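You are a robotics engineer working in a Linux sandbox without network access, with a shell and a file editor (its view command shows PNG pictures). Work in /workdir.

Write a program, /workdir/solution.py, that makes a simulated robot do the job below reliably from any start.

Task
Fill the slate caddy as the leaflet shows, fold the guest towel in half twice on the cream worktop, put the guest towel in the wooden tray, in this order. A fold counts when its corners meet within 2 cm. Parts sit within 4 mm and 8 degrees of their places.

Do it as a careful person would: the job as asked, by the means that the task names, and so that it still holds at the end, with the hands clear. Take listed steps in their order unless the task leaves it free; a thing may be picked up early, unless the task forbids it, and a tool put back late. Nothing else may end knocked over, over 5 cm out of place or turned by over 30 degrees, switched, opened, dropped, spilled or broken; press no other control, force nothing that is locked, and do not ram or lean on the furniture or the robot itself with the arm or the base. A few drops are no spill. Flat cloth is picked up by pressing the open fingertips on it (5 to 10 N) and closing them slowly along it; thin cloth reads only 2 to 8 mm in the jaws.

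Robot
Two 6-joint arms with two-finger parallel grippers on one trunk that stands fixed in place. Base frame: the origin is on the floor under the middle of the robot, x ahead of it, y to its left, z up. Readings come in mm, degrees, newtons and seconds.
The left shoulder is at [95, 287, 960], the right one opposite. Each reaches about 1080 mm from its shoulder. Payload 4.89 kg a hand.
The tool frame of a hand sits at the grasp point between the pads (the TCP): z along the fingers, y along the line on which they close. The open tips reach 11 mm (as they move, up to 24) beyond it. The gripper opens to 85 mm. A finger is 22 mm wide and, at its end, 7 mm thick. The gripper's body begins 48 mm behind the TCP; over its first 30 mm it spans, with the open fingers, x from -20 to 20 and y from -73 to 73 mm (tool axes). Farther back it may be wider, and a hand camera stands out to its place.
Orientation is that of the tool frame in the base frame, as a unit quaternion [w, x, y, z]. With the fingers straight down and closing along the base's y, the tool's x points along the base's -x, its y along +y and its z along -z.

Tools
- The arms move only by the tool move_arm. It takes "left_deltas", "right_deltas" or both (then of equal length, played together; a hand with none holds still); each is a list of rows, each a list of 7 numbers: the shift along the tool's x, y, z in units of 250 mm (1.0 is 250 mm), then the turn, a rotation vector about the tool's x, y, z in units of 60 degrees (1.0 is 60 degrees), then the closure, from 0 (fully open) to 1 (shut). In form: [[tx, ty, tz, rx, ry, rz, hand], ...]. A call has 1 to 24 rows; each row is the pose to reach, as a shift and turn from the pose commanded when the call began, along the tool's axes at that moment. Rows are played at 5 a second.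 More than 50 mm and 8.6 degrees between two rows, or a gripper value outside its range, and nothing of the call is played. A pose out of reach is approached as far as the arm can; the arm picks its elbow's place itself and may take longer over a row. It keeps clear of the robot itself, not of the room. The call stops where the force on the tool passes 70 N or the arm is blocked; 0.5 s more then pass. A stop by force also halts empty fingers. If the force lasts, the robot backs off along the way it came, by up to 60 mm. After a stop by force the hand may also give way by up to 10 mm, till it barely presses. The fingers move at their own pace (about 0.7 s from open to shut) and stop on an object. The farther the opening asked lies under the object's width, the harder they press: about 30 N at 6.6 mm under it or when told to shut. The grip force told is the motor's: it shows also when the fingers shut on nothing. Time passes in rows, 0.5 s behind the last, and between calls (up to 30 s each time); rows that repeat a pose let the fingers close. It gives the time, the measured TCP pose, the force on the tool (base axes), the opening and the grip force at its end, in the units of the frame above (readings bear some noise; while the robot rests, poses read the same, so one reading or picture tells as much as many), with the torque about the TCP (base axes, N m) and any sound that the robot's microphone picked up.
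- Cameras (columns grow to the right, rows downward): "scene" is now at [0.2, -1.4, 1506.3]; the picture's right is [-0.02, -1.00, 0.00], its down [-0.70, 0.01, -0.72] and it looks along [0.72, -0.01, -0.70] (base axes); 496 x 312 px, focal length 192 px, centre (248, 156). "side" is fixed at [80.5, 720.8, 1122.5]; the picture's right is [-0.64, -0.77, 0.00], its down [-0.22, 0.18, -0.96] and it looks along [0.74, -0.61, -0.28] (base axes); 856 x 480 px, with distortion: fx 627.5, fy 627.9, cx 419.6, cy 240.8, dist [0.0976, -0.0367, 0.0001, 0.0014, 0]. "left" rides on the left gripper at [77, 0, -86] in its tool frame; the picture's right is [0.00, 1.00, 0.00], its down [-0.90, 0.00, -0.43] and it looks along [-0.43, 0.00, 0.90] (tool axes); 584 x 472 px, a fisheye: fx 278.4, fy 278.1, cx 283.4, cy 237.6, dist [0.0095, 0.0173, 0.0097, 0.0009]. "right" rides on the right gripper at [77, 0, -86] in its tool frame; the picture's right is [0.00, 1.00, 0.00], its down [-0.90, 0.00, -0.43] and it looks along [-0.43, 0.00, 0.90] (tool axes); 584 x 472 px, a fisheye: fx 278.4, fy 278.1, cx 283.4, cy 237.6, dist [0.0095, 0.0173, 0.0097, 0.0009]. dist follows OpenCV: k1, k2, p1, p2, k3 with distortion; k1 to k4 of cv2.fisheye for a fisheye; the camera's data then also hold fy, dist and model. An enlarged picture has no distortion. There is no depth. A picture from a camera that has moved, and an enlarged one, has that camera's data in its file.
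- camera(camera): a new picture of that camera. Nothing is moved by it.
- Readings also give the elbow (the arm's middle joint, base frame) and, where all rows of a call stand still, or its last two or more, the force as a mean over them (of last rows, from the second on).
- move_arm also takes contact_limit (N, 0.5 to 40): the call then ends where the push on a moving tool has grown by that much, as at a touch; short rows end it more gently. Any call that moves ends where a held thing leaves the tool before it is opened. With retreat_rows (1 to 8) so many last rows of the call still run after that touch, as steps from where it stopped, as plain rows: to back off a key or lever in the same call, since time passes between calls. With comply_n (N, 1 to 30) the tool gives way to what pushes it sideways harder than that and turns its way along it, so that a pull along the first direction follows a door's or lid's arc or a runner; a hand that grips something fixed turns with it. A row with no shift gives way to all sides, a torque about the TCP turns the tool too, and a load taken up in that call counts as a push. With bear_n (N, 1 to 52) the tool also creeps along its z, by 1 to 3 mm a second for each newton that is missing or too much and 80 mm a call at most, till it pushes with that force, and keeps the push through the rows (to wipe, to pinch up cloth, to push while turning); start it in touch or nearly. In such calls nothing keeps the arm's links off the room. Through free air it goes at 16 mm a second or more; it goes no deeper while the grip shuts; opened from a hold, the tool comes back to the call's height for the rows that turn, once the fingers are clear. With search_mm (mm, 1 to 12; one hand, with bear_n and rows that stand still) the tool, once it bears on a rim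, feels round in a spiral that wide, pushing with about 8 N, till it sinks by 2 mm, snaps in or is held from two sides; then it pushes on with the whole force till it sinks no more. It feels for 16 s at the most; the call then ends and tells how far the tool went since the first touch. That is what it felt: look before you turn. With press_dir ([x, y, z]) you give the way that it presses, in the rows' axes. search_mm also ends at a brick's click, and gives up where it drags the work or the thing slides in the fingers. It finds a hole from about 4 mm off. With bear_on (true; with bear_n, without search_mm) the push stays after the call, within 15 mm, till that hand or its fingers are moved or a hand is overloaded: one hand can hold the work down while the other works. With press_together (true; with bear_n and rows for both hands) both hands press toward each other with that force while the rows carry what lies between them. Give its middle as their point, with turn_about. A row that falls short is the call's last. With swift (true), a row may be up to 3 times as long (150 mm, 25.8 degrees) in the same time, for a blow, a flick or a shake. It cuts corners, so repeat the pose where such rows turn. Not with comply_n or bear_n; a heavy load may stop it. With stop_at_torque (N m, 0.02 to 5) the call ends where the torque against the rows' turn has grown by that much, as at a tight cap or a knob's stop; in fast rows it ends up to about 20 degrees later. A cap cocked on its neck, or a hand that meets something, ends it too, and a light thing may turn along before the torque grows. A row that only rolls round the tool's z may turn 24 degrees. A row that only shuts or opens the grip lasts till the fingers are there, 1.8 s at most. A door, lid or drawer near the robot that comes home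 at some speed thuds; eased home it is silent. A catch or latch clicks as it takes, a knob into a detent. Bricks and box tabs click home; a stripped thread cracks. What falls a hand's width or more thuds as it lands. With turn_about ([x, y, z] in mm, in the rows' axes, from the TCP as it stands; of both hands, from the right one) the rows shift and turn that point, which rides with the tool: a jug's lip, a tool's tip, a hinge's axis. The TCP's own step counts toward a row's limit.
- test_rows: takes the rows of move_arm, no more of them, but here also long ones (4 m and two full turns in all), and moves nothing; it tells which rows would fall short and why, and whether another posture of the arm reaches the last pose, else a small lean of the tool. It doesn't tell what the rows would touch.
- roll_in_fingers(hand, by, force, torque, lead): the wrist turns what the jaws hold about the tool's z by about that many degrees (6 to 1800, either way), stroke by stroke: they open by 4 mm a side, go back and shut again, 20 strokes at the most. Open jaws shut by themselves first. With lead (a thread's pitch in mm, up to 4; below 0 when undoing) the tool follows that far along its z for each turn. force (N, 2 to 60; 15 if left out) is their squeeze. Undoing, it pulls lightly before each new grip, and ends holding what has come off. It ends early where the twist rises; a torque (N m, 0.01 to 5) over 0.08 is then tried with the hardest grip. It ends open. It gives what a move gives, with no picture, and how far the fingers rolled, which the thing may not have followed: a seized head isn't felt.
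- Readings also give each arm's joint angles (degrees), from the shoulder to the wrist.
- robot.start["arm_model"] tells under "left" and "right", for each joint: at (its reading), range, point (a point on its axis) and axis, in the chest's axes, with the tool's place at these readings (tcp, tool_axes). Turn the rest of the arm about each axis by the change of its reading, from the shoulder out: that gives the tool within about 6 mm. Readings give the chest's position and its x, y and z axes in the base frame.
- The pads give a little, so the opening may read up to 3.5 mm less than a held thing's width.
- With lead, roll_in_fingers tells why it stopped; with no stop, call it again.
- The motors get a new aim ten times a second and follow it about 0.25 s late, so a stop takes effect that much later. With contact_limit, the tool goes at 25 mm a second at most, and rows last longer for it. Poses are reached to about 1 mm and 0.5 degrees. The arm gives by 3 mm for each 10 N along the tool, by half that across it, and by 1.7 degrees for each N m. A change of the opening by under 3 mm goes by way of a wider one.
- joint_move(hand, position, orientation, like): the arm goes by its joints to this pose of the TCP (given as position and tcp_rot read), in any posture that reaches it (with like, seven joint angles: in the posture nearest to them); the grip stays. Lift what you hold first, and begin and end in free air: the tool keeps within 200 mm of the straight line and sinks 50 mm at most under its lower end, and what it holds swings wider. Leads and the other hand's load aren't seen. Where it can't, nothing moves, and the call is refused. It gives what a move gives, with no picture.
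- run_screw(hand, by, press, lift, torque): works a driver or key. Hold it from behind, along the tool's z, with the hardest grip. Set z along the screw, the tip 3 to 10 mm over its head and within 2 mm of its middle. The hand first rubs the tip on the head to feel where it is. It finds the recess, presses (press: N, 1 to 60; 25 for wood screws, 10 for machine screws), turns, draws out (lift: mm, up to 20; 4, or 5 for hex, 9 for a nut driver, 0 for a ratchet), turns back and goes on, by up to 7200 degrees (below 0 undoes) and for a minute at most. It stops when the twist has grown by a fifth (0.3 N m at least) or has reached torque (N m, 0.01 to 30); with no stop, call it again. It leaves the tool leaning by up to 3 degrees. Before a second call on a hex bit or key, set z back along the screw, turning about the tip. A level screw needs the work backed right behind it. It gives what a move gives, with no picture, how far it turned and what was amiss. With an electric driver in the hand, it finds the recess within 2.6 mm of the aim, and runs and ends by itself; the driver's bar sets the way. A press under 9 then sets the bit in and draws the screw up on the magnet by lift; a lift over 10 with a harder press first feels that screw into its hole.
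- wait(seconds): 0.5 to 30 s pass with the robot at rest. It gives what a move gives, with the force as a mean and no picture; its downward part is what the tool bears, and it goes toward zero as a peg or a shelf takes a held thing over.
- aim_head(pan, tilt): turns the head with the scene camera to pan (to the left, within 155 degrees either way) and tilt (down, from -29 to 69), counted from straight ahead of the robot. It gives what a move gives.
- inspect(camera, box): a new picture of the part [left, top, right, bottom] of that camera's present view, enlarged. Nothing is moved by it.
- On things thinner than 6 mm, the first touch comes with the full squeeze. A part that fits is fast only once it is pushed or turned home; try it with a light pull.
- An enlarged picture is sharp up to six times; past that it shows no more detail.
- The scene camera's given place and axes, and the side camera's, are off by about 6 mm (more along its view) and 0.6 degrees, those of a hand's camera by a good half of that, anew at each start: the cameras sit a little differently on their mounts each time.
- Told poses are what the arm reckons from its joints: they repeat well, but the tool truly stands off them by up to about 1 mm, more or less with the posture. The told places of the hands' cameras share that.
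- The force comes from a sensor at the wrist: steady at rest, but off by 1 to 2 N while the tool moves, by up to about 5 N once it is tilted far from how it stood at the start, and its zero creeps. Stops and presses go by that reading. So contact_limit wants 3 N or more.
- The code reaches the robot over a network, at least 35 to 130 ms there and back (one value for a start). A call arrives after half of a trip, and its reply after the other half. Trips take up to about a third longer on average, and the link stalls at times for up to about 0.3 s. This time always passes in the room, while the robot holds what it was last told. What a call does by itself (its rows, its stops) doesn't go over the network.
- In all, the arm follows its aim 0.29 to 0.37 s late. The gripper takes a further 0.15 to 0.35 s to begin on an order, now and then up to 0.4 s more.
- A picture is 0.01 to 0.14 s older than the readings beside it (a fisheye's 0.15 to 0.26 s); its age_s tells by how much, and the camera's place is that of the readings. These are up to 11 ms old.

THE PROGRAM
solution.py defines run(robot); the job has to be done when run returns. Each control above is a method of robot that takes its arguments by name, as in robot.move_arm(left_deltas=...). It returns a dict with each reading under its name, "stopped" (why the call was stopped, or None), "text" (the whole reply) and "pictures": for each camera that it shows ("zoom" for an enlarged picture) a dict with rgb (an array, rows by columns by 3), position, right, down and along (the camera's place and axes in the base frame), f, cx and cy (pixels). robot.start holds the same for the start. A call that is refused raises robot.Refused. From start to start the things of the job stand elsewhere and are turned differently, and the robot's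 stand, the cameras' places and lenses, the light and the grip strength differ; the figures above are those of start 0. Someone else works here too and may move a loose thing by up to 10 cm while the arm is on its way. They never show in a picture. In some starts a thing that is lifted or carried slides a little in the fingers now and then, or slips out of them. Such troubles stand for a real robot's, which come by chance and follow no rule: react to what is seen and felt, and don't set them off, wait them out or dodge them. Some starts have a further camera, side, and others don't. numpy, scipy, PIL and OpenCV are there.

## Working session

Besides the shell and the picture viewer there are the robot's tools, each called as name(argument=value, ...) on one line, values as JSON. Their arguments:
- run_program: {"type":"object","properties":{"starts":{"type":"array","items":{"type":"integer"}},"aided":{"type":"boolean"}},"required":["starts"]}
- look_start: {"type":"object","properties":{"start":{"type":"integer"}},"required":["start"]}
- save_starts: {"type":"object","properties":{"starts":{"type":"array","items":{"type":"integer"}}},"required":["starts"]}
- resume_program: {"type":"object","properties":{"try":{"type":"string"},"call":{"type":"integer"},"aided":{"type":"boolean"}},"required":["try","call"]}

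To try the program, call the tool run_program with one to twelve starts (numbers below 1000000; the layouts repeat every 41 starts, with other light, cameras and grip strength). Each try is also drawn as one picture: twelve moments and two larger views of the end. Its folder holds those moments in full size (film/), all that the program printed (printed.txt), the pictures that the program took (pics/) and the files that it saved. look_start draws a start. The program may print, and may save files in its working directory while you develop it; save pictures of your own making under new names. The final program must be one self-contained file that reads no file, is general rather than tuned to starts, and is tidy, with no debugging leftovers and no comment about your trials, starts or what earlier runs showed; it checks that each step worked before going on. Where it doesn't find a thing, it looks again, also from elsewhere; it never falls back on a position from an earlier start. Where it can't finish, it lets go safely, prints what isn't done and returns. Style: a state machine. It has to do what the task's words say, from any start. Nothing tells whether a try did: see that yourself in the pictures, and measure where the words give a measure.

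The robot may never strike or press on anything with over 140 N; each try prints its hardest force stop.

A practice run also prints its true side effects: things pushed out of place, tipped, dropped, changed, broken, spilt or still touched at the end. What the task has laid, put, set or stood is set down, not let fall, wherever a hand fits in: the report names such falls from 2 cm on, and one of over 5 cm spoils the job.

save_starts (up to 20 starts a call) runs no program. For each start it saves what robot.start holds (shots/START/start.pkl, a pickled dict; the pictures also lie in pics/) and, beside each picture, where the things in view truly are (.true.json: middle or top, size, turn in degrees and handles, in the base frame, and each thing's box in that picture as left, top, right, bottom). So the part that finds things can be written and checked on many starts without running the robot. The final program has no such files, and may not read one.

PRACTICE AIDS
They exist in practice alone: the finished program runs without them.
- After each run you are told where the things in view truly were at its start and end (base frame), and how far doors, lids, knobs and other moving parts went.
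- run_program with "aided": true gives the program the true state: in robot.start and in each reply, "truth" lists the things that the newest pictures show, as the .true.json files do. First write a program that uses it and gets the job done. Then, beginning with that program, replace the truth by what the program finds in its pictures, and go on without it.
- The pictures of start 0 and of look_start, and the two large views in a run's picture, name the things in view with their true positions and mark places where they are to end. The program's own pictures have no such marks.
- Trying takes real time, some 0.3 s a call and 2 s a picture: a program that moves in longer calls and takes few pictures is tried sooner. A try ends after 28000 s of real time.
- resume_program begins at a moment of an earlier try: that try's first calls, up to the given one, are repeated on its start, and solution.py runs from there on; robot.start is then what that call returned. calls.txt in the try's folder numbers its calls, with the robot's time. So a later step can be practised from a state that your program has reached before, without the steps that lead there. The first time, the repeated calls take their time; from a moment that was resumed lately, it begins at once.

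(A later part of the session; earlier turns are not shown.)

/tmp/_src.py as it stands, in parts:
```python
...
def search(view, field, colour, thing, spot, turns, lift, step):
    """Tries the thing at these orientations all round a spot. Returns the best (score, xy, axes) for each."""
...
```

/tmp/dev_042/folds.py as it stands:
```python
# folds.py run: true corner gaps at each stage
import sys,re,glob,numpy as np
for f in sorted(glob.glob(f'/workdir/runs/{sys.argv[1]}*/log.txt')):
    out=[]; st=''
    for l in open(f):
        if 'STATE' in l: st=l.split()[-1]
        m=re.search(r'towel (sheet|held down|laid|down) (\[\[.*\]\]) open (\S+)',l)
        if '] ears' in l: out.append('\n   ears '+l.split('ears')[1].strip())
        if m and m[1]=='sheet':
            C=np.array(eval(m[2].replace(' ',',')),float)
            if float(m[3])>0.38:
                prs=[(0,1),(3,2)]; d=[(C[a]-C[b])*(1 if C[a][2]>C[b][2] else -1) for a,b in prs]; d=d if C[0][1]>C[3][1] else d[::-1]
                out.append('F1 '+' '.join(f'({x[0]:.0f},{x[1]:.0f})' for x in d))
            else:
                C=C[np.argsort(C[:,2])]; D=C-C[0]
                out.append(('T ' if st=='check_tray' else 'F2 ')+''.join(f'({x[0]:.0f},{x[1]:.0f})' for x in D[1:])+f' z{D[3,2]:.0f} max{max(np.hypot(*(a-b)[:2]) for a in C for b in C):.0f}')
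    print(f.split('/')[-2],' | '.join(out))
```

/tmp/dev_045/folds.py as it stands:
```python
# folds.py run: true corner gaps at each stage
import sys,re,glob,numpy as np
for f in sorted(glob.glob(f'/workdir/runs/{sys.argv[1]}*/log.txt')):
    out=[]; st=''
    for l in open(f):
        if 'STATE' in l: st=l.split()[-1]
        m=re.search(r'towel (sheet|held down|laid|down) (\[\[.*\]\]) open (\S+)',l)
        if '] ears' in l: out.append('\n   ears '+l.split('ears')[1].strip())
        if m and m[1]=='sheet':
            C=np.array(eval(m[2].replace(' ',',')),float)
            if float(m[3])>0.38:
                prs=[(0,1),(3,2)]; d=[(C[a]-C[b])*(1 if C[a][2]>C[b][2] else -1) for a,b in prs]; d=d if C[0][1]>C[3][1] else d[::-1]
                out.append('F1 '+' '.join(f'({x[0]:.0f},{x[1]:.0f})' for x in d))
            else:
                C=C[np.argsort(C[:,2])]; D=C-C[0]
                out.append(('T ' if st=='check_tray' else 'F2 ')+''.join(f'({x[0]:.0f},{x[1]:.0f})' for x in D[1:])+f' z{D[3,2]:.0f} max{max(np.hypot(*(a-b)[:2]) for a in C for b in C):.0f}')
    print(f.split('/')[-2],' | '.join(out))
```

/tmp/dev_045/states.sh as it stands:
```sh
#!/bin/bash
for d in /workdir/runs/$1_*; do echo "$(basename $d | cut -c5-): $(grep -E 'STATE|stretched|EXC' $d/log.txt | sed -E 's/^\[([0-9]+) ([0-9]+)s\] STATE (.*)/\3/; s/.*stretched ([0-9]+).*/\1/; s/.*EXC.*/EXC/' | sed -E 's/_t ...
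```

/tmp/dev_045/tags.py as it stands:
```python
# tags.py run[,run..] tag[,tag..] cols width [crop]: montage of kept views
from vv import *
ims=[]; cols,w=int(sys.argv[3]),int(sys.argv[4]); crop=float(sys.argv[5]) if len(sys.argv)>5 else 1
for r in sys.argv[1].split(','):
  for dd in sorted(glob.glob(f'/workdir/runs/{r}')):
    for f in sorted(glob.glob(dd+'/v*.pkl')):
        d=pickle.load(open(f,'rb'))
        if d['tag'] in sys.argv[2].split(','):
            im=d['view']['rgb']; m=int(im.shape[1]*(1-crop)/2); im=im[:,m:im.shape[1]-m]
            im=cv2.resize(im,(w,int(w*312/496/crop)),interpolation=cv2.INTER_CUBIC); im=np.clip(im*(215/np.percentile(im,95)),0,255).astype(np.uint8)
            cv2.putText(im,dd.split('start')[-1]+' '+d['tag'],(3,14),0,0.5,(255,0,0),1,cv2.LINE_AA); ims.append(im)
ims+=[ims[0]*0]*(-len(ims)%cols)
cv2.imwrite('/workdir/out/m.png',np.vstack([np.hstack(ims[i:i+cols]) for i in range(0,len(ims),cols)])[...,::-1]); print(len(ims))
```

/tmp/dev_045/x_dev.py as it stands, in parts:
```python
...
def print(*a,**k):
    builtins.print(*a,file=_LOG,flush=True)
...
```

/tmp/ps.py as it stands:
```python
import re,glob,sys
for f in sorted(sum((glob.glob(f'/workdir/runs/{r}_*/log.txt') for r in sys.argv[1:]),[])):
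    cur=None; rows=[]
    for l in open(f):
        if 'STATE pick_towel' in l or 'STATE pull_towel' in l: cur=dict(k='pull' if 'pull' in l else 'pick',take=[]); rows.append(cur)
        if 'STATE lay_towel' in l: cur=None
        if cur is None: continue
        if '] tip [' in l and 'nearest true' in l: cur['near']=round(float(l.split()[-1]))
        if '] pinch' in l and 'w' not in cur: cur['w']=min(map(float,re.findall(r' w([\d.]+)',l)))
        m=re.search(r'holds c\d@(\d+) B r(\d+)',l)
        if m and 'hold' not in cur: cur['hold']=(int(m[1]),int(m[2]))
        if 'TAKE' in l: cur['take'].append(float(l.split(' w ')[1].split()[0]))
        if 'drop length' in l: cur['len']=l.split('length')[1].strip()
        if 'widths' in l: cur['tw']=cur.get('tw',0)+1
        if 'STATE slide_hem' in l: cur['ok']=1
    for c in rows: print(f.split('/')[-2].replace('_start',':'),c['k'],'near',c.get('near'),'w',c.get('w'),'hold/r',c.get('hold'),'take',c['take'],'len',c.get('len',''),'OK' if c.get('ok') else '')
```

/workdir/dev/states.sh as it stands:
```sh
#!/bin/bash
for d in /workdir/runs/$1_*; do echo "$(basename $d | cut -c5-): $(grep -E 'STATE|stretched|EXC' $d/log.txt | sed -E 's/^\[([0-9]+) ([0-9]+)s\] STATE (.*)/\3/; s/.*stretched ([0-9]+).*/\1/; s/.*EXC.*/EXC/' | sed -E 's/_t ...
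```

run_program(starts=[49,36,41,44,53,19,57,61,66,74,76,81], aided=true)

```text
start 49: the program ran to its end; ended at 287 s after 152 calls; force stops 0; side effects: none; picture: runs/049_start49/film.png
truly, at the start (base frame, mm): slate caddy middle [722.0, 284.0, 753.0], turned -3.0 degrees; mini shampoo middle [871.0, 163.0, 780.0], turned 110.0 degrees; mini conditioner middle [799.0, 482.0, 780.0], turned -150.0 degrees; mini lotion middle [747.0, 456.0, 780.0], turned 162.0 degrees; mini shower gel middle [934.0, 459.0, 780.0], turned -119.0 degrees; guest soap middle [822.0, 331.0, 770.0], turned -175.0 degrees; dental kit middle [866.0, 266.0, 782.0], turned 25.0 degrees; guest towel middle [822.0, -31.0, 762.0], its own corners [[892.0, 26.0, 743.0], [769.0, -35.0, 743.0], [716.0, -103.0, 746.0], [917.0, -21.0, 748.0]], 25% lying open; cream worktop top [955.0, 0.0, 740.0], turned -90.0 degrees; towel tray top [770.0, -335.0, 746.0], turned -90.0 degrees; wooden tray middle [770.0, -335.0, 751.0], turned -90.0 degrees
truly, at the end (base frame, mm): slate caddy middle [722.0, 284.0, 753.0], turned -3.0 degrees; mini shampoo middle [871.0, 163.0, 780.0], turned 110.0 degrees; mini conditioner middle [799.0, 482.0, 780.0], turned -150.0 degrees; mini lotion middle [747.0, 456.0, 780.0], turned 162.0 degrees; mini shower gel middle [934.0, 459.0, 780.0], turned -119.0 degrees; guest soap middle [822.0, 331.0, 770.0], turned -175.0 degrees; dental kit middle [866.0, 266.0, 782.0], turned 25.0 degrees; guest towel middle [772.0, -335.0, 760.0], its own corners [[669.0, -284.0, 755.0], [666.0, -285.0, 749.0], [674.0, -270.0, 765.0], [674.0, -272.0, 759.0]], 27% lying open; cream worktop top [955.0, 0.0, 740.0], turned -90.0 degrees; towel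 tray top [770.0, -335.0, 746.0], turned -90.0 degrees

start 36: the program ran to its end; ended at 280 s after 141 calls; force stops 0; side effects: none; picture: runs/049_start36/film.png
truly, at the start (base frame, mm): slate caddy middle [773.0, 243.0, 753.0], turned 92.0 degrees; mini shampoo middle [717.0, 436.0, 780.0], turned 140.0 degrees; mini conditioner middle [743.0, 522.0, 780.0], turned 175.0 degrees; mini lotion middle [814.0, 436.0, 780.0], turned -38.0 degrees; mini shower gel middle [761.0, 612.0, 780.0], turned -86.0 degrees; guest soap middle [927.0, 340.0, 770.0], turned -162.0 degrees; dental kit middle [963.0, 547.0, 782.0], turned 5.0 degrees; guest towel middle [759.0, 0.0, 761.0], its own corners [[821.0, 61.0, 743.0], [706.0, -6.0, 743.0], [659.0, -82.0, 746.0], [856.0, 8.0, 743.0]], 26% lying open; cream worktop top [955.0, 50.0, 740.0], turned -90.0 degrees; towel tray top [770.0, -285.0, 746.0], turned -90.0 degrees; wooden tray middle [770.0, -285.0, 751.0], turned -90.0 degrees
truly, at the end (base frame, mm): slate caddy middle [773.0, 243.0, 753.0], turned 92.0 degrees; mini shampoo middle [717.0, 436.0, 780.0], turned 140.0 degrees; mini conditioner middle [743.0, 522.0, 780.0], turned 175.0 degrees; mini lotion middle [814.0, 436.0, 780.0], turned -38.0 degrees; mini shower gel middle [761.0, 612.0, 780.0], turned -86.0 degrees; guest soap middle [927.0, 340.0, 770.0], turned -162.0 degrees; dental kit middle [963.0, 547.0, 782.0], turned 5.0 degrees; guest towel middle [766.0, -282.0, 758.0], its own corners [[670.0, -218.0, 755.0], [663.0, -224.0, 749.0], [657.0, -233.0, 766.0], [662.0, -221.0, 760.0]], 27% lying open; cream worktop top [955.0, 50.0, 740.0], turned -90.0 degrees; towel tray top [770.0, -285.0, 746.0],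 turned -90.0 degrees

start 41: the program ran to its end; ended at 620 s after 383 calls; force stops 0; side effects: hk towel is still touched; picture: runs/049_start41/film.png
truly, at the start (base frame, mm): slate caddy middle [807.0, 306.0, 753.0], turned -85.0 degrees; mini shampoo middle [830.0, 526.0, 780.0], turned 172.0 degrees; mini conditioner middle [709.0, 460.0, 780.0], turned 136.0 degrees; mini lotion middle [757.0, 576.0, 780.0], turned -74.0 degrees; mini shower gel middle [936.0, 408.0, 780.0], turned 3.0 degrees; guest soap middle [857.0, 432.0, 770.0], turned -27.0 degrees; dental kit middle [928.0, 143.0, 782.0], turned -108.0 degrees; guest towel middle [853.0, -72.0, 762.0], its own corners [[858.0, 17.0, 743.0], [818.0, -114.0, 743.0], [831.0, -202.0, 752.0], [909.0, -4.0, 744.0]], 25% lying open; cream worktop top [1005.0, 0.0, 740.0], turned -90.0 degrees; towel tray top [820.0, -335.0, 746.0], turned -90.0 degrees; wooden tray middle [820.0, -335.0, 751.0], turned -90.0 degrees
truly, at the end (base frame, mm): slate caddy middle [807.0, 306.0, 753.0], turned -85.0 degrees; mini shampoo middle [830.0, 526.0, 780.0], turned 172.0 degrees; mini conditioner middle [709.0, 460.0, 780.0], turned 136.0 degrees; mini lotion middle [757.0, 576.0, 780.0], turned -74.0 degrees; mini shower gel middle [936.0, 408.0, 780.0], turned 3.0 degrees; guest soap middle [857.0, 432.0, 770.0], turned -27.0 degrees; dental kit middle [930.0, 144.0, 782.0], turned -104.0 degrees; guest towel middle [731.0, -175.0, 1016.0], its own corners [[768.0, -183.0, 1006.0], [715.0, -225.0, 778.0], [775.0, -81.0, 902.0], [720.0, -145.0, 1261.0]], 15% lying open; cream worktop top [1005.0, 0.0, 740.0], turned -90.0 degrees; towel tray top [820.0, -335.0, 746.0], turned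 -90.0 degrees; leaflet middle [1157.0, 40.0, 873.0], turned -77.0 degrees
pick_towel: stopped in row 2 (left hand): the held thing left the tool; the commanded pose is now the measured one

start 44: the program ran to its end; ended at 325 s after 176 calls; force stops 0; side effects: none; picture: runs/049_start44/film.png
truly, at the start (base frame, mm): slate caddy middle [844.0, 64.0, 753.0], turned -94.0 degrees; mini shampoo middle [722.0, 154.0, 780.0], turned 134.0 degrees; mini conditioner middle [760.0, 229.0, 780.0], turned 160.0 degrees; mini lotion middle [665.0, 252.0, 780.0], turned 143.0 degrees; mini shower gel middle [649.0, 387.0, 780.0], turned -124.0 degrees; guest soap middle [948.0, 362.0, 770.0], turned -130.0 degrees; dental kit middle [742.0, 360.0, 782.0], turned -39.0 degrees; guest towel middle [829.0, -149.0, 762.0], its own corners [[830.0, -58.0, 743.0], [794.0, -192.0, 743.0], [808.0, -278.0, 748.0], [888.0, -78.0, 744.0]], 26% lying open; cream worktop top [955.0, -100.0, 740.0], turned -90.0 degrees; towel tray top [770.0, -435.0, 746.0], turned -90.0 degrees; wooden tray middle [770.0, -435.0, 751.0], turned -90.0 degrees
truly, at the end (base frame, mm): slate caddy middle [844.0, 64.0, 753.0], turned -94.0 degrees; mini shampoo middle [722.0, 154.0, 780.0], turned 134.0 degrees; mini conditioner middle [760.0, 229.0, 780.0], turned 160.0 degrees; mini lotion middle [665.0, 252.0, 780.0], turned 143.0 degrees; mini shower gel middle [649.0, 387.0, 780.0], turned -124.0 degrees; guest soap middle [948.0, 362.0, 770.0], turned -130.0 degrees; dental kit middle [742.0, 360.0, 782.0], turned -39.0 degrees; guest towel middle [774.0, -432.0, 759.0], its own corners [[672.0, -379.0, 755.0], [667.0, -382.0, 749.0], [666.0, -380.0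, 765.0], [675.0, -371.0, 760.0]], 26% lying open; cream worktop top [955.0, -100.0, 740.0], turned -90.0 degrees; towel tray top [769.0, -435.0, 746.0], turned -90.0 degrees

start 53: the program ran to its end; ended at 280 s after 144 calls; force stops 0; side effects: none; picture: runs/049_start53/film.png
truly, at the start (base frame, mm): slate caddy middle [858.0, 205.0, 753.0], turned -99.0 degrees; mini shampoo middle [760.0, 488.0, 780.0], turned 178.0 degrees; mini conditioner middle [944.0, 458.0, 780.0], turned -61.0 degrees; mini lotion middle [870.0, 465.0, 780.0], turned -77.0 degrees; mini shower gel middle [734.0, 406.0, 780.0], turned 39.0 degrees; guest soap middle [753.0, 327.0, 770.0], turned -96.0 degrees; dental kit middle [863.0, 354.0, 782.0], turned -97.0 degrees; guest towel middle [788.0, -55.0, 762.0], its own corners [[807.0, 28.0, 743.0], [744.0, -89.0, 743.0], [740.0, -176.0, 748.0], [855.0, -1.0, 744.0]], 26% lying open; cream worktop top [1005.0, 0.0, 740.0], turned -90.0 degrees; towel tray top [820.0, -335.0, 746.0], turned -90.0 degrees; wooden tray middle [820.0, -335.0, 751.0], turned -90.0 degrees
truly, at the end (base frame, mm): slate caddy middle [858.0, 205.0, 753.0], turned -99.0 degrees; mini shampoo middle [760.0, 488.0, 780.0], turned 178.0 degrees; mini conditioner middle [944.0, 458.0, 780.0], turned -61.0 degrees; mini lotion middle [870.0, 465.0, 780.0], turned -77.0 degrees; mini shower gel middle [734.0, 406.0, 780.0], turned 39.0 degrees; guest soap middle [753.0, 327.0, 770.0], turned -96.0 degrees; dental kit middle [863.0, 354.0, 782.0], turned -97.0 degrees; guest towel middle [818.0, -331.0, 758.0], its own corners [[720.0, -271.0, 755.0], [716.0, -270.0, 749.0], [709.0, -282.0, 767.0], [715.0, -270.0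, 761.0]], 27% lying open; cream worktop top [1005.0, 0.0, 740.0], turned -90.0 degrees; towel tray top [820.0, -335.0, 746.0], turned -90.0 degrees

start 19: the program ran to its end; ended at 285 s after 152 calls; force stops 0; side effects: none; picture: runs/049_start19/film.png
truly, at the start (base frame, mm): slate caddy middle [782.0, 165.0, 753.0], turned -63.0 degrees; mini shampoo middle [778.0, 299.0, 780.0], turned 68.0 degrees; mini conditioner middle [719.0, 425.0, 780.0], turned -32.0 degrees; mini lotion middle [630.0, 358.0, 780.0], turned 93.0 degrees; mini shower gel middle [647.0, 301.0, 780.0], turned 64.0 degrees; guest soap middle [870.0, 310.0, 770.0], turned -108.0 degrees; dental kit middle [769.0, 390.0, 782.0], turned 120.0 degrees; guest towel middle [794.0, -66.0, 761.0], its own corners [[830.0, 19.0, 743.0], [746.0, -90.0, 743.0], [725.0, -178.0, 750.0], [876.0, -23.0, 744.0]], 26% lying open; cream worktop top [955.0, -50.0, 740.0], turned -90.0 degrees; towel tray top [770.0, -385.0, 746.0], turned -90.0 degrees; wooden tray middle [770.0, -385.0, 751.0], turned -90.0 degrees
truly, at the end (base frame, mm): slate caddy middle [782.0, 165.0, 753.0], turned -63.0 degrees; mini shampoo middle [778.0, 299.0, 780.0], turned 68.0 degrees; mini conditioner middle [719.0, 425.0, 780.0], turned -32.0 degrees; mini lotion middle [630.0, 358.0, 780.0], turned 93.0 degrees; mini shower gel middle [647.0, 301.0, 780.0], turned 64.0 degrees; guest soap middle [870.0, 310.0, 770.0], turned -108.0 degrees; dental kit middle [769.0, 390.0, 782.0], turned 120.0 degrees; guest towel middle [772.0, -380.0, 760.0], its own corners [[676.0, -325.0, 754.0], [673.0, -322.0, 749.0], [667.0, -317.0, 765.0], [668.0, -323.0, 760.0]], 27% lying open;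 cream worktop top [955.0, -50.0, 740.0], turned -90.0 degrees; towel tray top [770.0, -385.0, 746.0], turned -90.0 degrees

start 57: the program ran to its end; ended at 297 s after 165 calls; force stops 0; side effects: none; picture: runs/049_start57/film.png
truly, at the start (base frame, mm): slate caddy middle [816.0, 335.0, 753.0], turned 81.0 degrees; mini shampoo middle [894.0, 641.0, 780.0], turned 41.0 degrees; mini conditioner middle [876.0, 531.0, 780.0], turned 113.0 degrees; mini lotion middle [700.0, 623.0, 780.0], turned -11.0 degrees; mini shower gel middle [620.0, 466.0, 780.0], turned -97.0 degrees; guest soap middle [764.0, 466.0, 770.0], turned 0.0 degrees; dental kit middle [820.0, 461.0, 782.0], turned -173.0 degrees; guest towel middle [773.0, 53.0, 762.0], its own corners [[802.0, 131.0, 743.0], [725.0, 24.0, 743.0], [711.0, -58.0, 746.0], [847.0, 100.0, 744.0]], 26% lying open; cream worktop top [955.0, 100.0, 740.0], turned -90.0 degrees; towel tray top [770.0, -235.0, 746.0], turned -90.0 degrees; wooden tray middle [770.0, -235.0, 751.0], turned -90.0 degrees
truly, at the end (base frame, mm): slate caddy middle [816.0, 335.0, 753.0], turned 81.0 degrees; mini shampoo middle [894.0, 641.0, 780.0], turned 41.0 degrees; mini conditioner middle [876.0, 531.0, 780.0], turned 113.0 degrees; mini lotion middle [700.0, 623.0, 780.0], turned -11.0 degrees; mini shower gel middle [620.0, 466.0, 780.0], turned -97.0 degrees; guest soap middle [764.0, 466.0, 770.0], turned 0.0 degrees; dental kit middle [820.0, 461.0, 782.0], turned -173.0 degrees; guest towel middle [770.0, -237.0, 759.0], its own corners [[672.0, -179.0, 753.0], [669.0, -183.0, 749.0], [666.0, -170.0, 765.0], [667.0, -173.0, 759.0]], 26% lying open; cream worktop top [955.0, 100.0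, 740.0], turned -90.0 degrees; towel tray top [770.0, -235.0, 746.0], turned -90.0 degrees

start 61: the program ran to its end; ended at 395 s after 202 calls; force stops 0; side effects: none; picture: runs/049_start61/film.png
truly, at the start (base frame, mm): slate caddy middle [813.0, 189.0, 753.0], turned -92.0 degrees; mini shampoo middle [940.0, 330.0, 780.0], turned -19.0 degrees; mini conditioner middle [828.0, 268.0, 780.0], turned -120.0 degrees; mini lotion middle [793.0, 385.0, 780.0], turned 164.0 degrees; mini shower gel middle [736.0, 344.0, 780.0], turned -173.0 degrees; guest soap middle [847.0, 109.0, 770.0], turned -35.0 degrees; dental kit middle [668.0, 328.0, 782.0], turned -141.0 degrees; guest towel middle [769.0, -98.0, 762.0], its own corners [[766.0, -7.0, 743.0], [733.0, -140.0, 743.0], [760.0, -237.0, 764.0], [829.0, -25.0, 744.0]], 26% lying open; cream worktop top [955.0, -100.0, 740.0], turned -90.0 degrees; towel tray top [770.0, -435.0, 746.0], turned -90.0 degrees; wooden tray middle [770.0, -435.0, 751.0], turned -90.0 degrees
truly, at the end (base frame, mm): slate caddy middle [813.0, 189.0, 753.0], turned -92.0 degrees; mini shampoo middle [940.0, 330.0, 780.0], turned -19.0 degrees; mini conditioner middle [828.0, 268.0, 780.0], turned -120.0 degrees; mini lotion middle [793.0, 385.0, 780.0], turned 164.0 degrees; mini shower gel middle [736.0, 344.0, 780.0], turned -173.0 degrees; guest soap middle [847.0, 109.0, 770.0], turned -35.0 degrees; dental kit middle [668.0, 328.0, 782.0], turned -141.0 degrees; guest towel middle [772.0, -433.0, 759.0], its own corners [[675.0, -366.0, 767.0], [673.0, -368.0, 760.0], [672.0, -371.0, 754.0], [669.0, -373.0, 749.0]], 27% lying open; cream worktop top [955.0, -100.0, 740.0], turned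 -90.0 degrees; towel tray top [770.0, -435.0, 746.0], turned -90.0 degrees

start 66: the program ran to its end; ended at 324 s after 166 calls; force stops 0; side effects: none; picture: runs/049_start66/film.png
truly, at the start (base frame, mm): slate caddy middle [806.0, 182.0, 753.0], turned -81.0 degrees; mini shampoo middle [707.0, 403.0, 780.0], turned -83.0 degrees; mini conditioner middle [887.0, 461.0, 780.0], turned 120.0 degrees; mini lotion middle [886.0, 271.0, 780.0], turned -46.0 degrees; mini shower gel middle [690.0, 294.0, 780.0], turned 91.0 degrees; guest soap middle [729.0, 8.0, 770.0], turned -37.0 degrees; dental kit middle [816.0, 289.0, 782.0], turned -139.0 degrees; guest towel middle [821.0, -128.0, 762.0], its own corners [[887.0, -66.0, 743.0], [765.0, -128.0, 743.0], [714.0, -197.0, 749.0], [917.0, -128.0, 744.0]], 26% lying open; cream worktop top [955.0, -100.0, 740.0], turned -90.0 degrees; towel tray top [770.0, -435.0, 746.0], turned -90.0 degrees; wooden tray middle [770.0, -435.0, 751.0], turned -90.0 degrees
truly, at the end (base frame, mm): slate caddy middle [806.0, 182.0, 753.0], turned -81.0 degrees; mini shampoo middle [707.0, 403.0, 780.0], turned -83.0 degrees; mini conditioner middle [887.0, 461.0, 780.0], turned 120.0 degrees; mini lotion middle [886.0, 271.0, 780.0], turned -46.0 degrees; mini shower gel middle [690.0, 294.0, 780.0], turned 91.0 degrees; guest soap middle [729.0, 9.0, 770.0], turned -37.0 degrees; dental kit middle [816.0, 289.0, 782.0], turned -139.0 degrees; guest towel middle [769.0, -432.0, 759.0], its own corners [[669.0, -376.0, 755.0], [664.0, -377.0, 749.0], [659.0, -387.0, 767.0], [664.0, -374.0, 760.0]], 26% lying open; cream worktop top [955.0, -100.0, 740.0], turned -90.0 degrees; towel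 tray top [770.0, -435.0, 746.0], turned -90.0 degrees

start 74: the program ran to its end; ended at 306 s after 168 calls; force stops 0; side effects: none; picture: runs/049_start74/film.png
truly, at the start (base frame, mm): slate caddy middle [865.0, 250.0, 753.0], turned -85.0 degrees; mini shampoo middle [781.0, 453.0, 780.0], turned 115.0 degrees; mini conditioner middle [769.0, 70.0, 780.0], turned -31.0 degrees; mini lotion middle [776.0, 146.0, 780.0], turned -9.0 degrees; mini shower gel middle [936.0, 355.0, 780.0], turned 176.0 degrees; guest soap middle [868.0, 430.0, 770.0], turned -156.0 degrees; dental kit middle [808.0, 390.0, 782.0], turned -166.0 degrees; guest towel middle [870.0, -55.0, 762.0], its own corners [[890.0, 27.0, 743.0], [831.0, -94.0, 743.0], [830.0, -177.0, 747.0], [937.0, 4.0, 744.0]], 26% lying open; cream worktop top [1005.0, -50.0, 740.0], turned -90.0 degrees; towel tray top [820.0, -385.0, 746.0], turned -90.0 degrees
truly, at the end (base frame, mm): slate caddy middle [865.0, 250.0, 753.0], turned -85.0 degrees; mini shampoo middle [781.0, 453.0, 780.0], turned 115.0 degrees; mini conditioner middle [769.0, 70.0, 780.0], turned -31.0 degrees; mini lotion middle [776.0, 146.0, 780.0], turned -9.0 degrees; mini shower gel middle [936.0, 355.0, 780.0], turned 176.0 degrees; guest soap middle [868.0, 430.0, 770.0], turned -156.0 degrees; dental kit middle [808.0, 390.0, 782.0], turned -166.0 degrees; guest towel middle [825.0, -387.0, 760.0], its own corners [[728.0, -330.0, 755.0], [722.0, -331.0, 749.0], [723.0, -322.0, 766.0], [730.0, -315.0, 757.0]], 26% lying open; cream worktop top [1005.0, -50.0, 740.0], turned -90.0 degrees; towel tray top [819.0, -385.0, 746.0], turned -90.0 degrees

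start 76: the program ran to its end; ended at 455 s after 240 calls; force stops 0; side effects: none; picture: runs/049_start76/film.png
truly, at the start (base frame, mm): slate caddy middle [770.0, 275.0, 753.0], turned -90.0 degrees; mini shampoo middle [759.0, 347.0, 780.0], turned 3.0 degrees; mini conditioner middle [737.0, 428.0, 780.0], turned -171.0 degrees; mini lotion middle [740.0, 485.0, 780.0], turned 6.0 degrees; mini shower gel middle [802.0, 210.0, 780.0], turned -65.0 degrees; guest soap middle [782.0, 135.0, 770.0], turned 1.0 degrees; dental kit middle [894.0, 336.0, 782.0], turned -96.0 degrees; guest towel middle [777.0, -33.0, 763.0], its own corners [[789.0, 52.0, 743.0], [739.0, -72.0, 743.0], [757.0, -175.0, 756.0], [833.0, 28.0, 744.0]], 25% lying open; cream worktop top [955.0, 0.0, 740.0], turned -90.0 degrees; towel tray top [770.0, -335.0, 746.0], turned -90.0 degrees; wooden tray middle [770.0, -335.0, 751.0], turned -90.0 degrees
truly, at the end (base frame, mm): slate caddy middle [770.0, 275.0, 753.0], turned -90.0 degrees; mini shampoo middle [759.0, 347.0, 780.0], turned 3.0 degrees; mini conditioner middle [737.0, 428.0, 780.0], turned -171.0 degrees; mini lotion middle [740.0, 485.0, 780.0], turned 6.0 degrees; mini shower gel middle [802.0, 210.0, 780.0], turned -65.0 degrees; guest soap middle [782.0, 135.0, 770.0], turned 1.0 degrees; dental kit middle [894.0, 336.0, 782.0], turned -96.0 degrees; guest towel middle [767.0, -329.0, 760.0], its own corners [[664.0, -264.0, 755.0], [669.0, -262.0, 761.0], [664.0, -279.0, 749.0], [675.0, -265.0, 750.0]], 25% lying open; cream worktop top [955.0, 0.0, 740.0], turned -90.0 degrees; towel tray top [770.0, -335.0, 746.0], turned -90.0 degrees

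start 81: the program ran to its end; ended at 305 s after 171 calls; force stops 0; side effects: none; picture: runs/049_start81/film.png
truly, at the start (base frame, mm): slate caddy middle [819.0, 309.0, 753.0], turned 54.0 degrees; mini shampoo middle [779.0, 537.0, 780.0], turned 14.0 degrees; mini conditioner middle [856.0, 578.0, 780.0], turned 51.0 degrees; mini lotion middle [971.0, 455.0, 780.0], turned -20.0 degrees; mini shower gel middle [674.0, 473.0, 780.0], turned -71.0 degrees; guest soap middle [742.0, 470.0, 770.0], turned 60.0 degrees; dental kit middle [694.0, 553.0, 782.0], turned 53.0 degrees; guest towel middle [806.0, -37.0, 762.0], its own corners [[844.0, 42.0, 743.0], [759.0, -63.0, 743.0], [739.0, -147.0, 743.0], [881.0, 12.0, 743.0]], 26% lying open; cream worktop top [955.0, 50.0, 740.0], turned -90.0 degrees; towel tray top [770.0, -285.0, 746.0], turned -90.0 degrees; wooden tray middle [770.0, -285.0, 751.0], turned -90.0 degrees
truly, at the end (base frame, mm): slate caddy middle [819.0, 309.0, 753.0], turned 54.0 degrees; mini shampoo middle [779.0, 537.0, 780.0], turned 14.0 degrees; mini conditioner middle [856.0, 578.0, 780.0], turned 51.0 degrees; mini lotion middle [971.0, 455.0, 780.0], turned -20.0 degrees; mini shower gel middle [674.0, 473.0, 780.0], turned -71.0 degrees; guest soap middle [742.0, 470.0, 770.0], turned 60.0 degrees; dental kit middle [694.0, 553.0, 782.0], turned 53.0 degrees; guest towel middle [770.0, -284.0, 758.0], its own corners [[666.0, -226.0, 755.0], [666.0, -228.0, 749.0], [663.0, -236.0, 766.0], [669.0, -223.0, 760.0]], 26% lying open; cream worktop top [955.0, 50.0, 740.0], turned -90.0 degrees; towel tray top [770.0, -285.0, 746.0], turned -90.0 degrees
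```

```bash
cd /workdir; python3 dev/folds.py 049; dev/states.sh 049 | cut -c1-400; python3 /tmp/ps.py 049; grep -h "lifted w" runs/049_*/log.txt | awk '{printf "%s ",$NF}'; grep -h "near .* bow" runs/049_*/log.txt | cut -d']' -f2 | tr '\n' ';'; dev/py dev/tags.py '049_start*' sheet2 6 300
```

```text
049_start19 F1 (5,7) (-3,10) | F1 (3,6) (-3,10) | F2 (4,7)(0,9)(4,21) z21 max21 | T (3,-3)(-5,-1)(-6,5) z16 max12
049_start36 F1 (5,7) (-5,12) | F1 (4,8) (-5,11) | F2 (4,8)(-2,7)(-4,1) z22 max11 | T (7,6)(-1,3)(-6,-9) z17 max20
049_start41 
049_start44 F1 (5,5) (-1,7) | F1 (4,6) (-1,7) | F2 (4,6)(9,14)(6,12) z21 max17 | T (5,3)(8,11)(-1,2) z16 max14
049_start49 F1 (1,5) (-1,9) | F1 (1,5) (-4,9) | F2 (1,5)(6,15)(7,20) z22 max21 | T (3,1)(8,13)(8,15) z16 max17
049_start53 F1 (6,7) (-2,8) | F1 (6,7) (-3,9) | F2 (6,7)(3,9)(-1,5) z23 max9 | T (4,-1)(-1,0)(-7,-12) z18 max16
049_start57 F1 (2,11) (-5,12) | F1 (1,11) (-5,11) | F2 (2,11)(-1,16)(5,28) z21 max28 | T (3,4)(-2,10)(-3,13) z16 max13
049_start61 F1 (3,7) (-3,10) | F1 (3,6) (-5,9) | F2 (4,6)(6,12)(9,17) z20 max19 | T (3,2)(4,5)(6,7) z18 max9
049_start66 F1 (6,5) (-3,7) | F1 (5,5) (-3,8) | F2 (6,5)(4,9)(2,2) z22 max10 | T (5,1)(0,3)(-5,-10) z18 max15
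049_start74 F1 (5,4) (2,7) | F1 (4,3) (1,7) | F2 (5,4)(6,18)(4,17) z23 max19 | T (6,1)(8,16)(1,9) z17 max18
049_start76 F1 (8,8) (-13,16) | F1 (6,9) (-14,15) | F2 (6,10)(-6,8)(0,14) z25 max14 | T (11,14)(0,15)(5,17) z12 max18
049_start81 F1 (1,7) (-4,11) | F1 (0,7) (-4,10) | F2 (0,7)(4,11)(0,1) z23 max12 | T (0,2)(3,5)(-3,-8) z17 max14
start19:  pick seek take untwist 262 examine slide_hem clamp_hem st 256 lay F1 chk slide chk F2 chk stow carry lay_in_tray check_tray check_caddy 
start36:  pick seek take untwist 248 examine slide_hem clamp_hem st 257 lay F1 chk slide chk F2 chk stow carry lay_in_tray check_tray check_caddy 
start41:  pick seek drop examine pick pick pick pick EXC recover put_down examine pick seek take seek drop examine pick pick seek drop examine pick seek drop 
start44:  pick pick seek take untwist 254 examine slide_hem clamp_hem st 257 lay F1 chk slide chk F2 chk stow carry lay_in_tray check_tray check_caddy 
start49:  pick seek take untwist 253 examine slide_hem clamp_hem st 258 lay F1 chk slide chk F2 chk stow carry lay_in_tray check_tray check_caddy 
start53:  pick seek take untwist 251 examine slide_hem clamp_hem st 258 lay F1 chk slide chk F2 chk stow carry lay_in_tray check_tray check_caddy 
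start57:  pick seek take untwist 252 examine slide_hem clamp_hem st 257 lay F1 chk slide chk F2 chk stow carry lay_in_tray check_tray check_caddy 
start61:  pick pick seek drop examine pick seek take untwist 255 examine slide_hem clamp_hem st 262 lay F1 chk slide chk F2 chk stow carry lay_in_tray check_tray check_caddy 
start66:  pick seek take untwist 264 examine slide_hem clamp_hem st 256 lay F1 chk slide chk F2 chk stow carry lay_in_tray check_tray check_caddy 
start74:  pick seek take untwist 237 212 210 examine slide_hem clamp_hem st 257 lay F1 chk slide chk F2 chk stow carry lay_in_tray check_tray check_caddy 
start76:  pick pick seek drop examine pick seek take untwist 255 230 204 182 203 examine slide_hem slide_hem clamp_hem st 259 lay F1 chk slide chk F2 chk stow carry lay_in_tray check_tray check_caddy 
start81:  pick seek take untwist 255 examine slide_hem clamp_hem st 257 lay F1 chk slide chk F2 chk stow carry lay_in_tray check_tray check_caddy 
049:19 pick near 1 w 4.4 hold/r (18, 87) take [2.7] len  OK
049:36 pick near 3 w 5.7 hold/r (16, 68) take [2.7] len  OK
049:41 pick near 64 w 5.9 hold/r (58, 9) take [] len 411.1 true 426.6 
049:41 pick near 1 w 6.8 hold/r None take [] len  
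049:41 pick near 125 w 6.5 hold/r None take [] len  
049:41 pick near 54 w 8.5 hold/r None take [] len  
049:41 pick near 70 w 41.9 hold/r None take [] len  
049:41 pick near 176 w 2.9 hold/r (150, 85) take [0.0] len  
049:41 pick near 35 w 7.2 hold/r None take [] len  
049:41 pick near 54 w 5.2 hold/r (135, 33) take [] len 490.0 true 437.7 
049:41 pick near 5 w 3.2 hold/r (9, 44) take [] len  
049:44 pick near 61 w 6.5 hold/r None take [] len  
049:44 pick near 3 w 4.1 hold/r (19, 65) take [3.1] len  OK
049:49 pick near 3 w 5.2 hold/r (17, 48) take [2.8] len  OK
049:53 pick near 2 w 5.2 hold/r (11, 42) take [2.9] len  OK
049:57 pick near 1 w 3.9 hold/r (12, 86) take [2.8] len  OK
049:61 pick near 6 w 8.1 hold/r None take [] len  
049:61 pick near 2 w 6.5 hold/r (17, 30) take [] len 439.6 true 482.4 
049:61 pick near 1 w 4.3 hold/r (15, 96) take [2.7] len  OK
049:66 pick near 0 w 5.6 hold/r (11, 89) take [2.6] len  OK
049:74 pick near 4 w 4.4 hold/r (17, 56) take [2.8] len  OK
049:76 pick near 3 w 7.2 hold/r None take [] len  
049:76 pick near 57 w 4.4 hold/r (64, 7) take [] len 481.3 true 414.1 
049:76 pick near 0 w 4.0 hold/r (26, 83) take [2.9] len  OK
049:81 pick near 2 w 4.4 hold/r (16, 85) take [3.2] len  OK
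4.40 5.70 5.90 6.80 6.50 8.50 2.90 6.80 4.30 3.20 6.50 4.10 5.20 5.20 3.90 7.30 5.90 4.30 5.60 4.40 6.80 4.40 4.00 3.60  near left bow 24 -1.00 86.0; near left bow 12 -4.00 82.0; near left bow 24 -1.00 86.0; near left bow 12 -2.00 86.0; near left bow 24 -1.00 86.0; near right bow 36 -2.00 86.0; near left bow 24 -1.00 86.0; near left bow 24 -1.00 86.0; near left bow 12 -2.00 86.0; near left bow 12 -2.00 86.0; near left bow 24 -3.00 82.0;24
```

View /workdir/out/m.png

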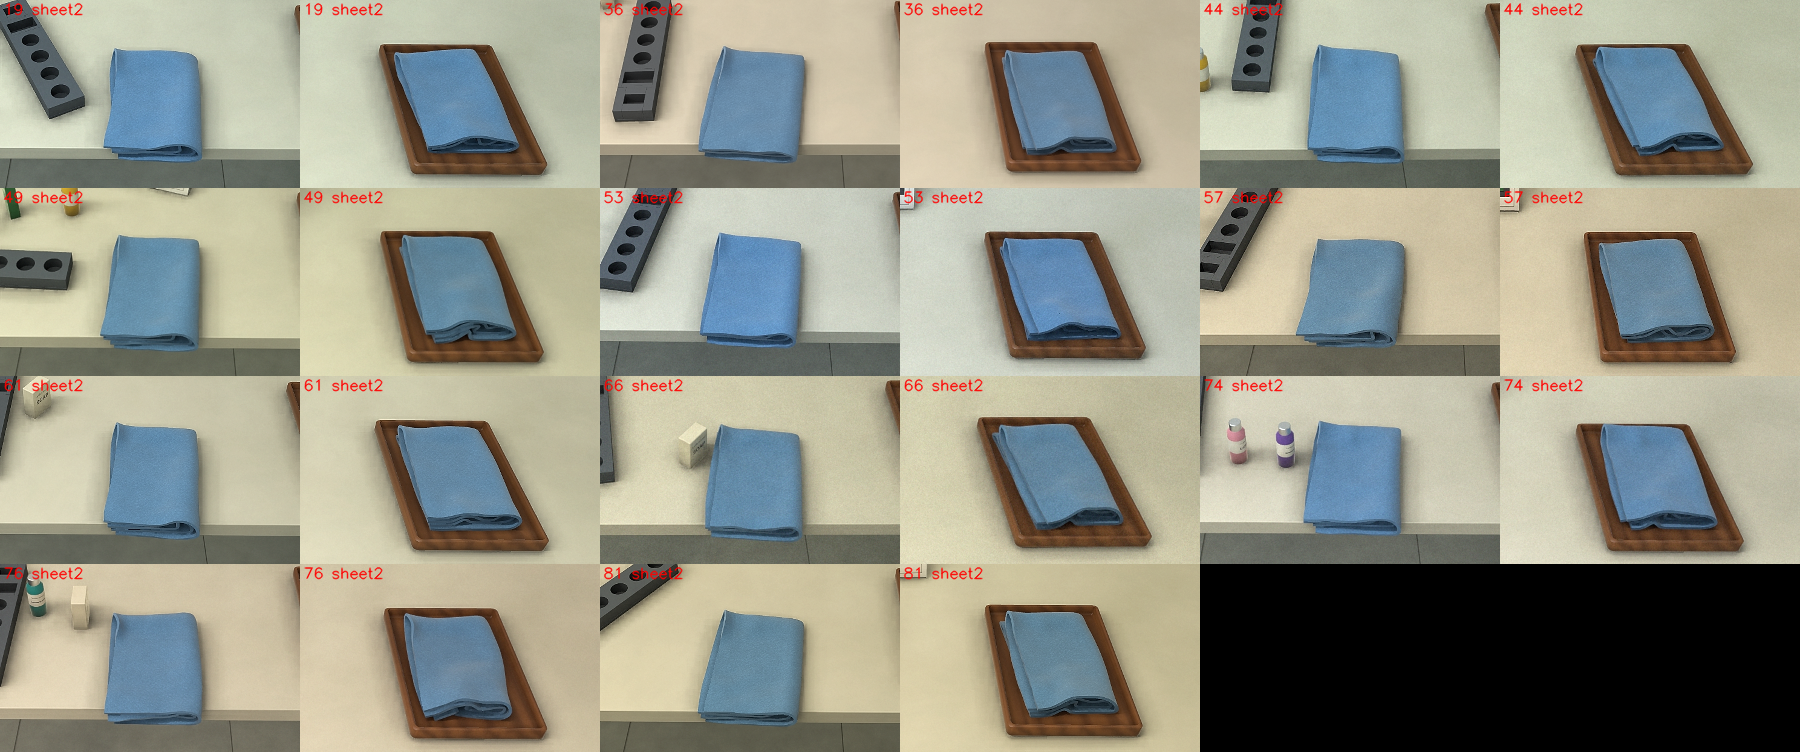

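```bash
cd /workdir; cat > /tmp/f2.py <<'E'
import sys,re,glob,numpy as np
for f in sorted(sum((glob.glob(f'/workdir/runs/{r}_*/log.txt') for r in sys.argv[1:]),[])):
    L=open(f).read().split('\n'); ks=[i for i,l in enumerate(L) if 'STATE fold_across' in l]
    if not ks: continue
    k=ks[-1]; get=lambda l:np.array(eval(re.search(r'(\[\[.*\]\]) open',l)[1].replace(' ',',')),float)
    before=get([l for l in L[:k] if 'towel sheet' in l][-1]); seen=[l for l in L[:k] if '] sheet [' in l][-1]
    sc=[float(x) for x in re.findall(r'-?[\d.]+',seen.split('sheet')[1])[:4]]
    try:
        down=get([l for l in L[k:] if 'towel down' in l][0]); after=get([l for l in L[k:] if 'towel sheet' in l][0])
    except IndexError: continue
    o=np.argsort(after[:,2]); ref=np.array([*sc[:2],0]); fm=lambda C:' '.join(f'({x:3.0f},{y:3.0f})' for x,y,z in C[o]-ref)
    cl=[l for l in L[k:] if '] clamp l' in l][0]; dn=[l for l in L[k:] if '] down l' in l][0]
    near=[l for l in L[k:] if '] near' in l][0].split()[3:6:2]
    P=[np.array(eval(x),float) for x in re.findall(r'[lr] (\[[^\]]*\]) F',cl)][near[0]=='right']; Q=[np.array(eval(x),float) for x in re.findall(r'[lr] (\[[^\]]*\]) F',dn)][near[0]=='right']
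    print(f.split('/')[-2].replace('_start',':').ljust(7),near[0][0],near[1],'w',*re.findall(r' w([\d.]+)',dn),'| W%.0f'%(sc[1]-sc[3]),'in',(before[o[2:]]-P)[:,:2].astype(int).tolist(),'tcp',(Q-ref)[:2].round(),'\n     L',' '.join(f'({x:3.0f},{y:3.0f})' for x,y,z in before[o[:2]]-ref),'down',fm(down),'after',fm(after))
E
python3 /tmp/f2.py 045 049
```

```text
045:17  r 36 w 7.2 4.5 | W288 in [[4, -3], [9, -11]] tcp [ 6. -7.] 
     L (  7, -8) (  7, -4) down (  8, -5) (  8, -1) ( 10,-10) ( 16,  8) after (  7, -5) (  7, -1) (  8,  1) (  6, -7)
045:24  l 36 w 5.2 13.3 | W283 in [[3, -8], [6, -13]] tcp [ 5. -8.] 
     L (  6, -4) (  8, -2) down (  7, -2) (  9,  0) (  7, -5) ( 11,  9) after (  6, -2) (  8,  0) (  6,  2) (  6, -2)
045:39  l 36 w 4.4 4.8 | W284 in [[6, -6], [8, -12]] tcp [ 0. -6.] 
     L (  6, -2) (  8, -0) down (  8,  3) ( 10,  5) (  6, -3) (  8, 11) after (  6,  4) ( 10,  6) (  6,  5) (  2, -2)
045:5   l 36 w 5.2 14.1 | W284 in [[5, -8], [9, -14]] tcp [-0. -5.] 
     L (  6, -6) (  7, -3) down (  7,  3) (  8,  6) (  4, -3) ( 11, 13) after (  6,  3) (  7,  6) (  4,  6) (  2, -3)
045:53  l 36 w 4.3 12.4 | W289 in [[10, 270], [3, -4]] tcp [-24. -14.] 
     L (  5,-10) (  5,-288) down ( 19, 34) ( -4, -2) ( 25, 38) (-23,-14) after ( 18, 36) (-19, -4) ( 24, 42) ( -8,  8)
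045:55  l 36 w 4.4 4.8 | W285 in [[7, -8], [7, -12]] tcp [ 3. -6.] 
     L (  2, -5) (  1, -3) down (  3, -4) (  2, -2) (  8, -2) ( 10, 11) after (  2, -4) (  1, -2) (  7,  3) ( -1, -9)
049:19  l 24 w 4.4 11.6 | W287 in [[3, -3], [6, -13]] tcp [8. 0.] 
     L (  5, -8) (  8, -2) down (  7, -6) ( 12,  0) ( 11, -1) ( 15, 14) after (  7, -6) ( 11,  1) (  7,  3) ( 11, 15)
049:36  l 12 w 4.0 11.5 | W290 in [[4, -2], [9, -13]] tcp [4. 0.] 
     L (  8,-11) ( 12, -3) down (  8,  0) ( 13,  8) (  8, -1) ( 14, 19) after (  8,  0) ( 12,  8) (  6,  7) (  4,  1)
049:44  l 24 w 4.8 13.7 | W287 in [[6, -6], [7, -13]] tcp [9. 0.] 
     L (  5, -9) (  9, -3) down (  6, -7) ( 10, -1) ( 14,  2) ( 17, 17) after (  5, -7) (  9, -1) ( 14,  7) ( 11,  5)
049:49  l 12 w 4.4 12.0 | W286 in [[4, -6], [8, -15]] tcp [8. 1.] 
     L (  5, -8) (  6, -3) down (  6, -7) (  7, -2) ( 14,  1) ( 17, 18) after (  6, -7) (  7, -2) ( 12,  8) ( 13, 13)
049:53  l 24 w 4.0 11.5 | W289 in [[7, -5], [10, -14]] tcp [4. 1.] 
     L (  6,-11) ( 12, -4) down (  6, -2) ( 12,  5) ( 10,  1) ( 14, 18) after (  6, -1) ( 12,  6) (  8,  8) (  4,  4)
049:57  r 36 w 8.7 4.4 | W291 in [[5, -3], [10, -14]] tcp [ 6. -0.] 
     L (  5,-15) (  6, -4) down (  7,-12) (  9, -2) ( 10, -1) ( 17, 19) after (  7,-12) (  9, -1) (  6,  4) ( 12, 16)
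049:61  l 24 w 4.3 8.9 | W287 in [[3, -5], [8, -14]] tcp [9. 1.] 
     L (  3, -8) (  6, -2) down (  5, -4) (  8,  2) ( 12,  1) ( 19, 18) after (  4, -4) (  8,  2) ( 10,  8) ( 13, 13)
049:66  l 24 w 4.3 11.6 | W283 in [[3, -7], [6, -15]] tcp [8. 1.] 
     L (  4, -6) (  9, -1) down (  5,  2) ( 10,  7) (  9,  4) ( 14, 18) after (  4,  2) ( 10,  7) (  8, 11) (  6,  4)
049:74  l 12 w 4.8 13.1 | W287 in [[5, -5], [4, -12]] tcp [10.  1.] 
     L (  6, -6) ( 10, -3) down (  8, -8) ( 12, -4) ( 14,  2) ( 14, 18) after (  6, -8) ( 12, -4) ( 12, 10) ( 10,  9)
049:76  l 12 w 4.0 6.5 | W290 in [[-4, 3], [10, -12]] tcp [4. 1.] 
     L (  6,-10) ( 12, -1) down (  7, -8) ( 13,  1) (  0, -8) ( 14, 15) after (  6, -8) ( 12,  2) (  0, -0) (  6,  6)
049:81  l 24 w 4.8 13.9 | W288 in [[6, -3], [10, -13]] tcp [ 7. -0.] 
     L (  6, -9) (  6, -2) down (  8, -5) (  8,  2) ( 12, -0) ( 17, 15) after (  7, -5) (  7,  2) ( 11,  6) (  7, -4)
```

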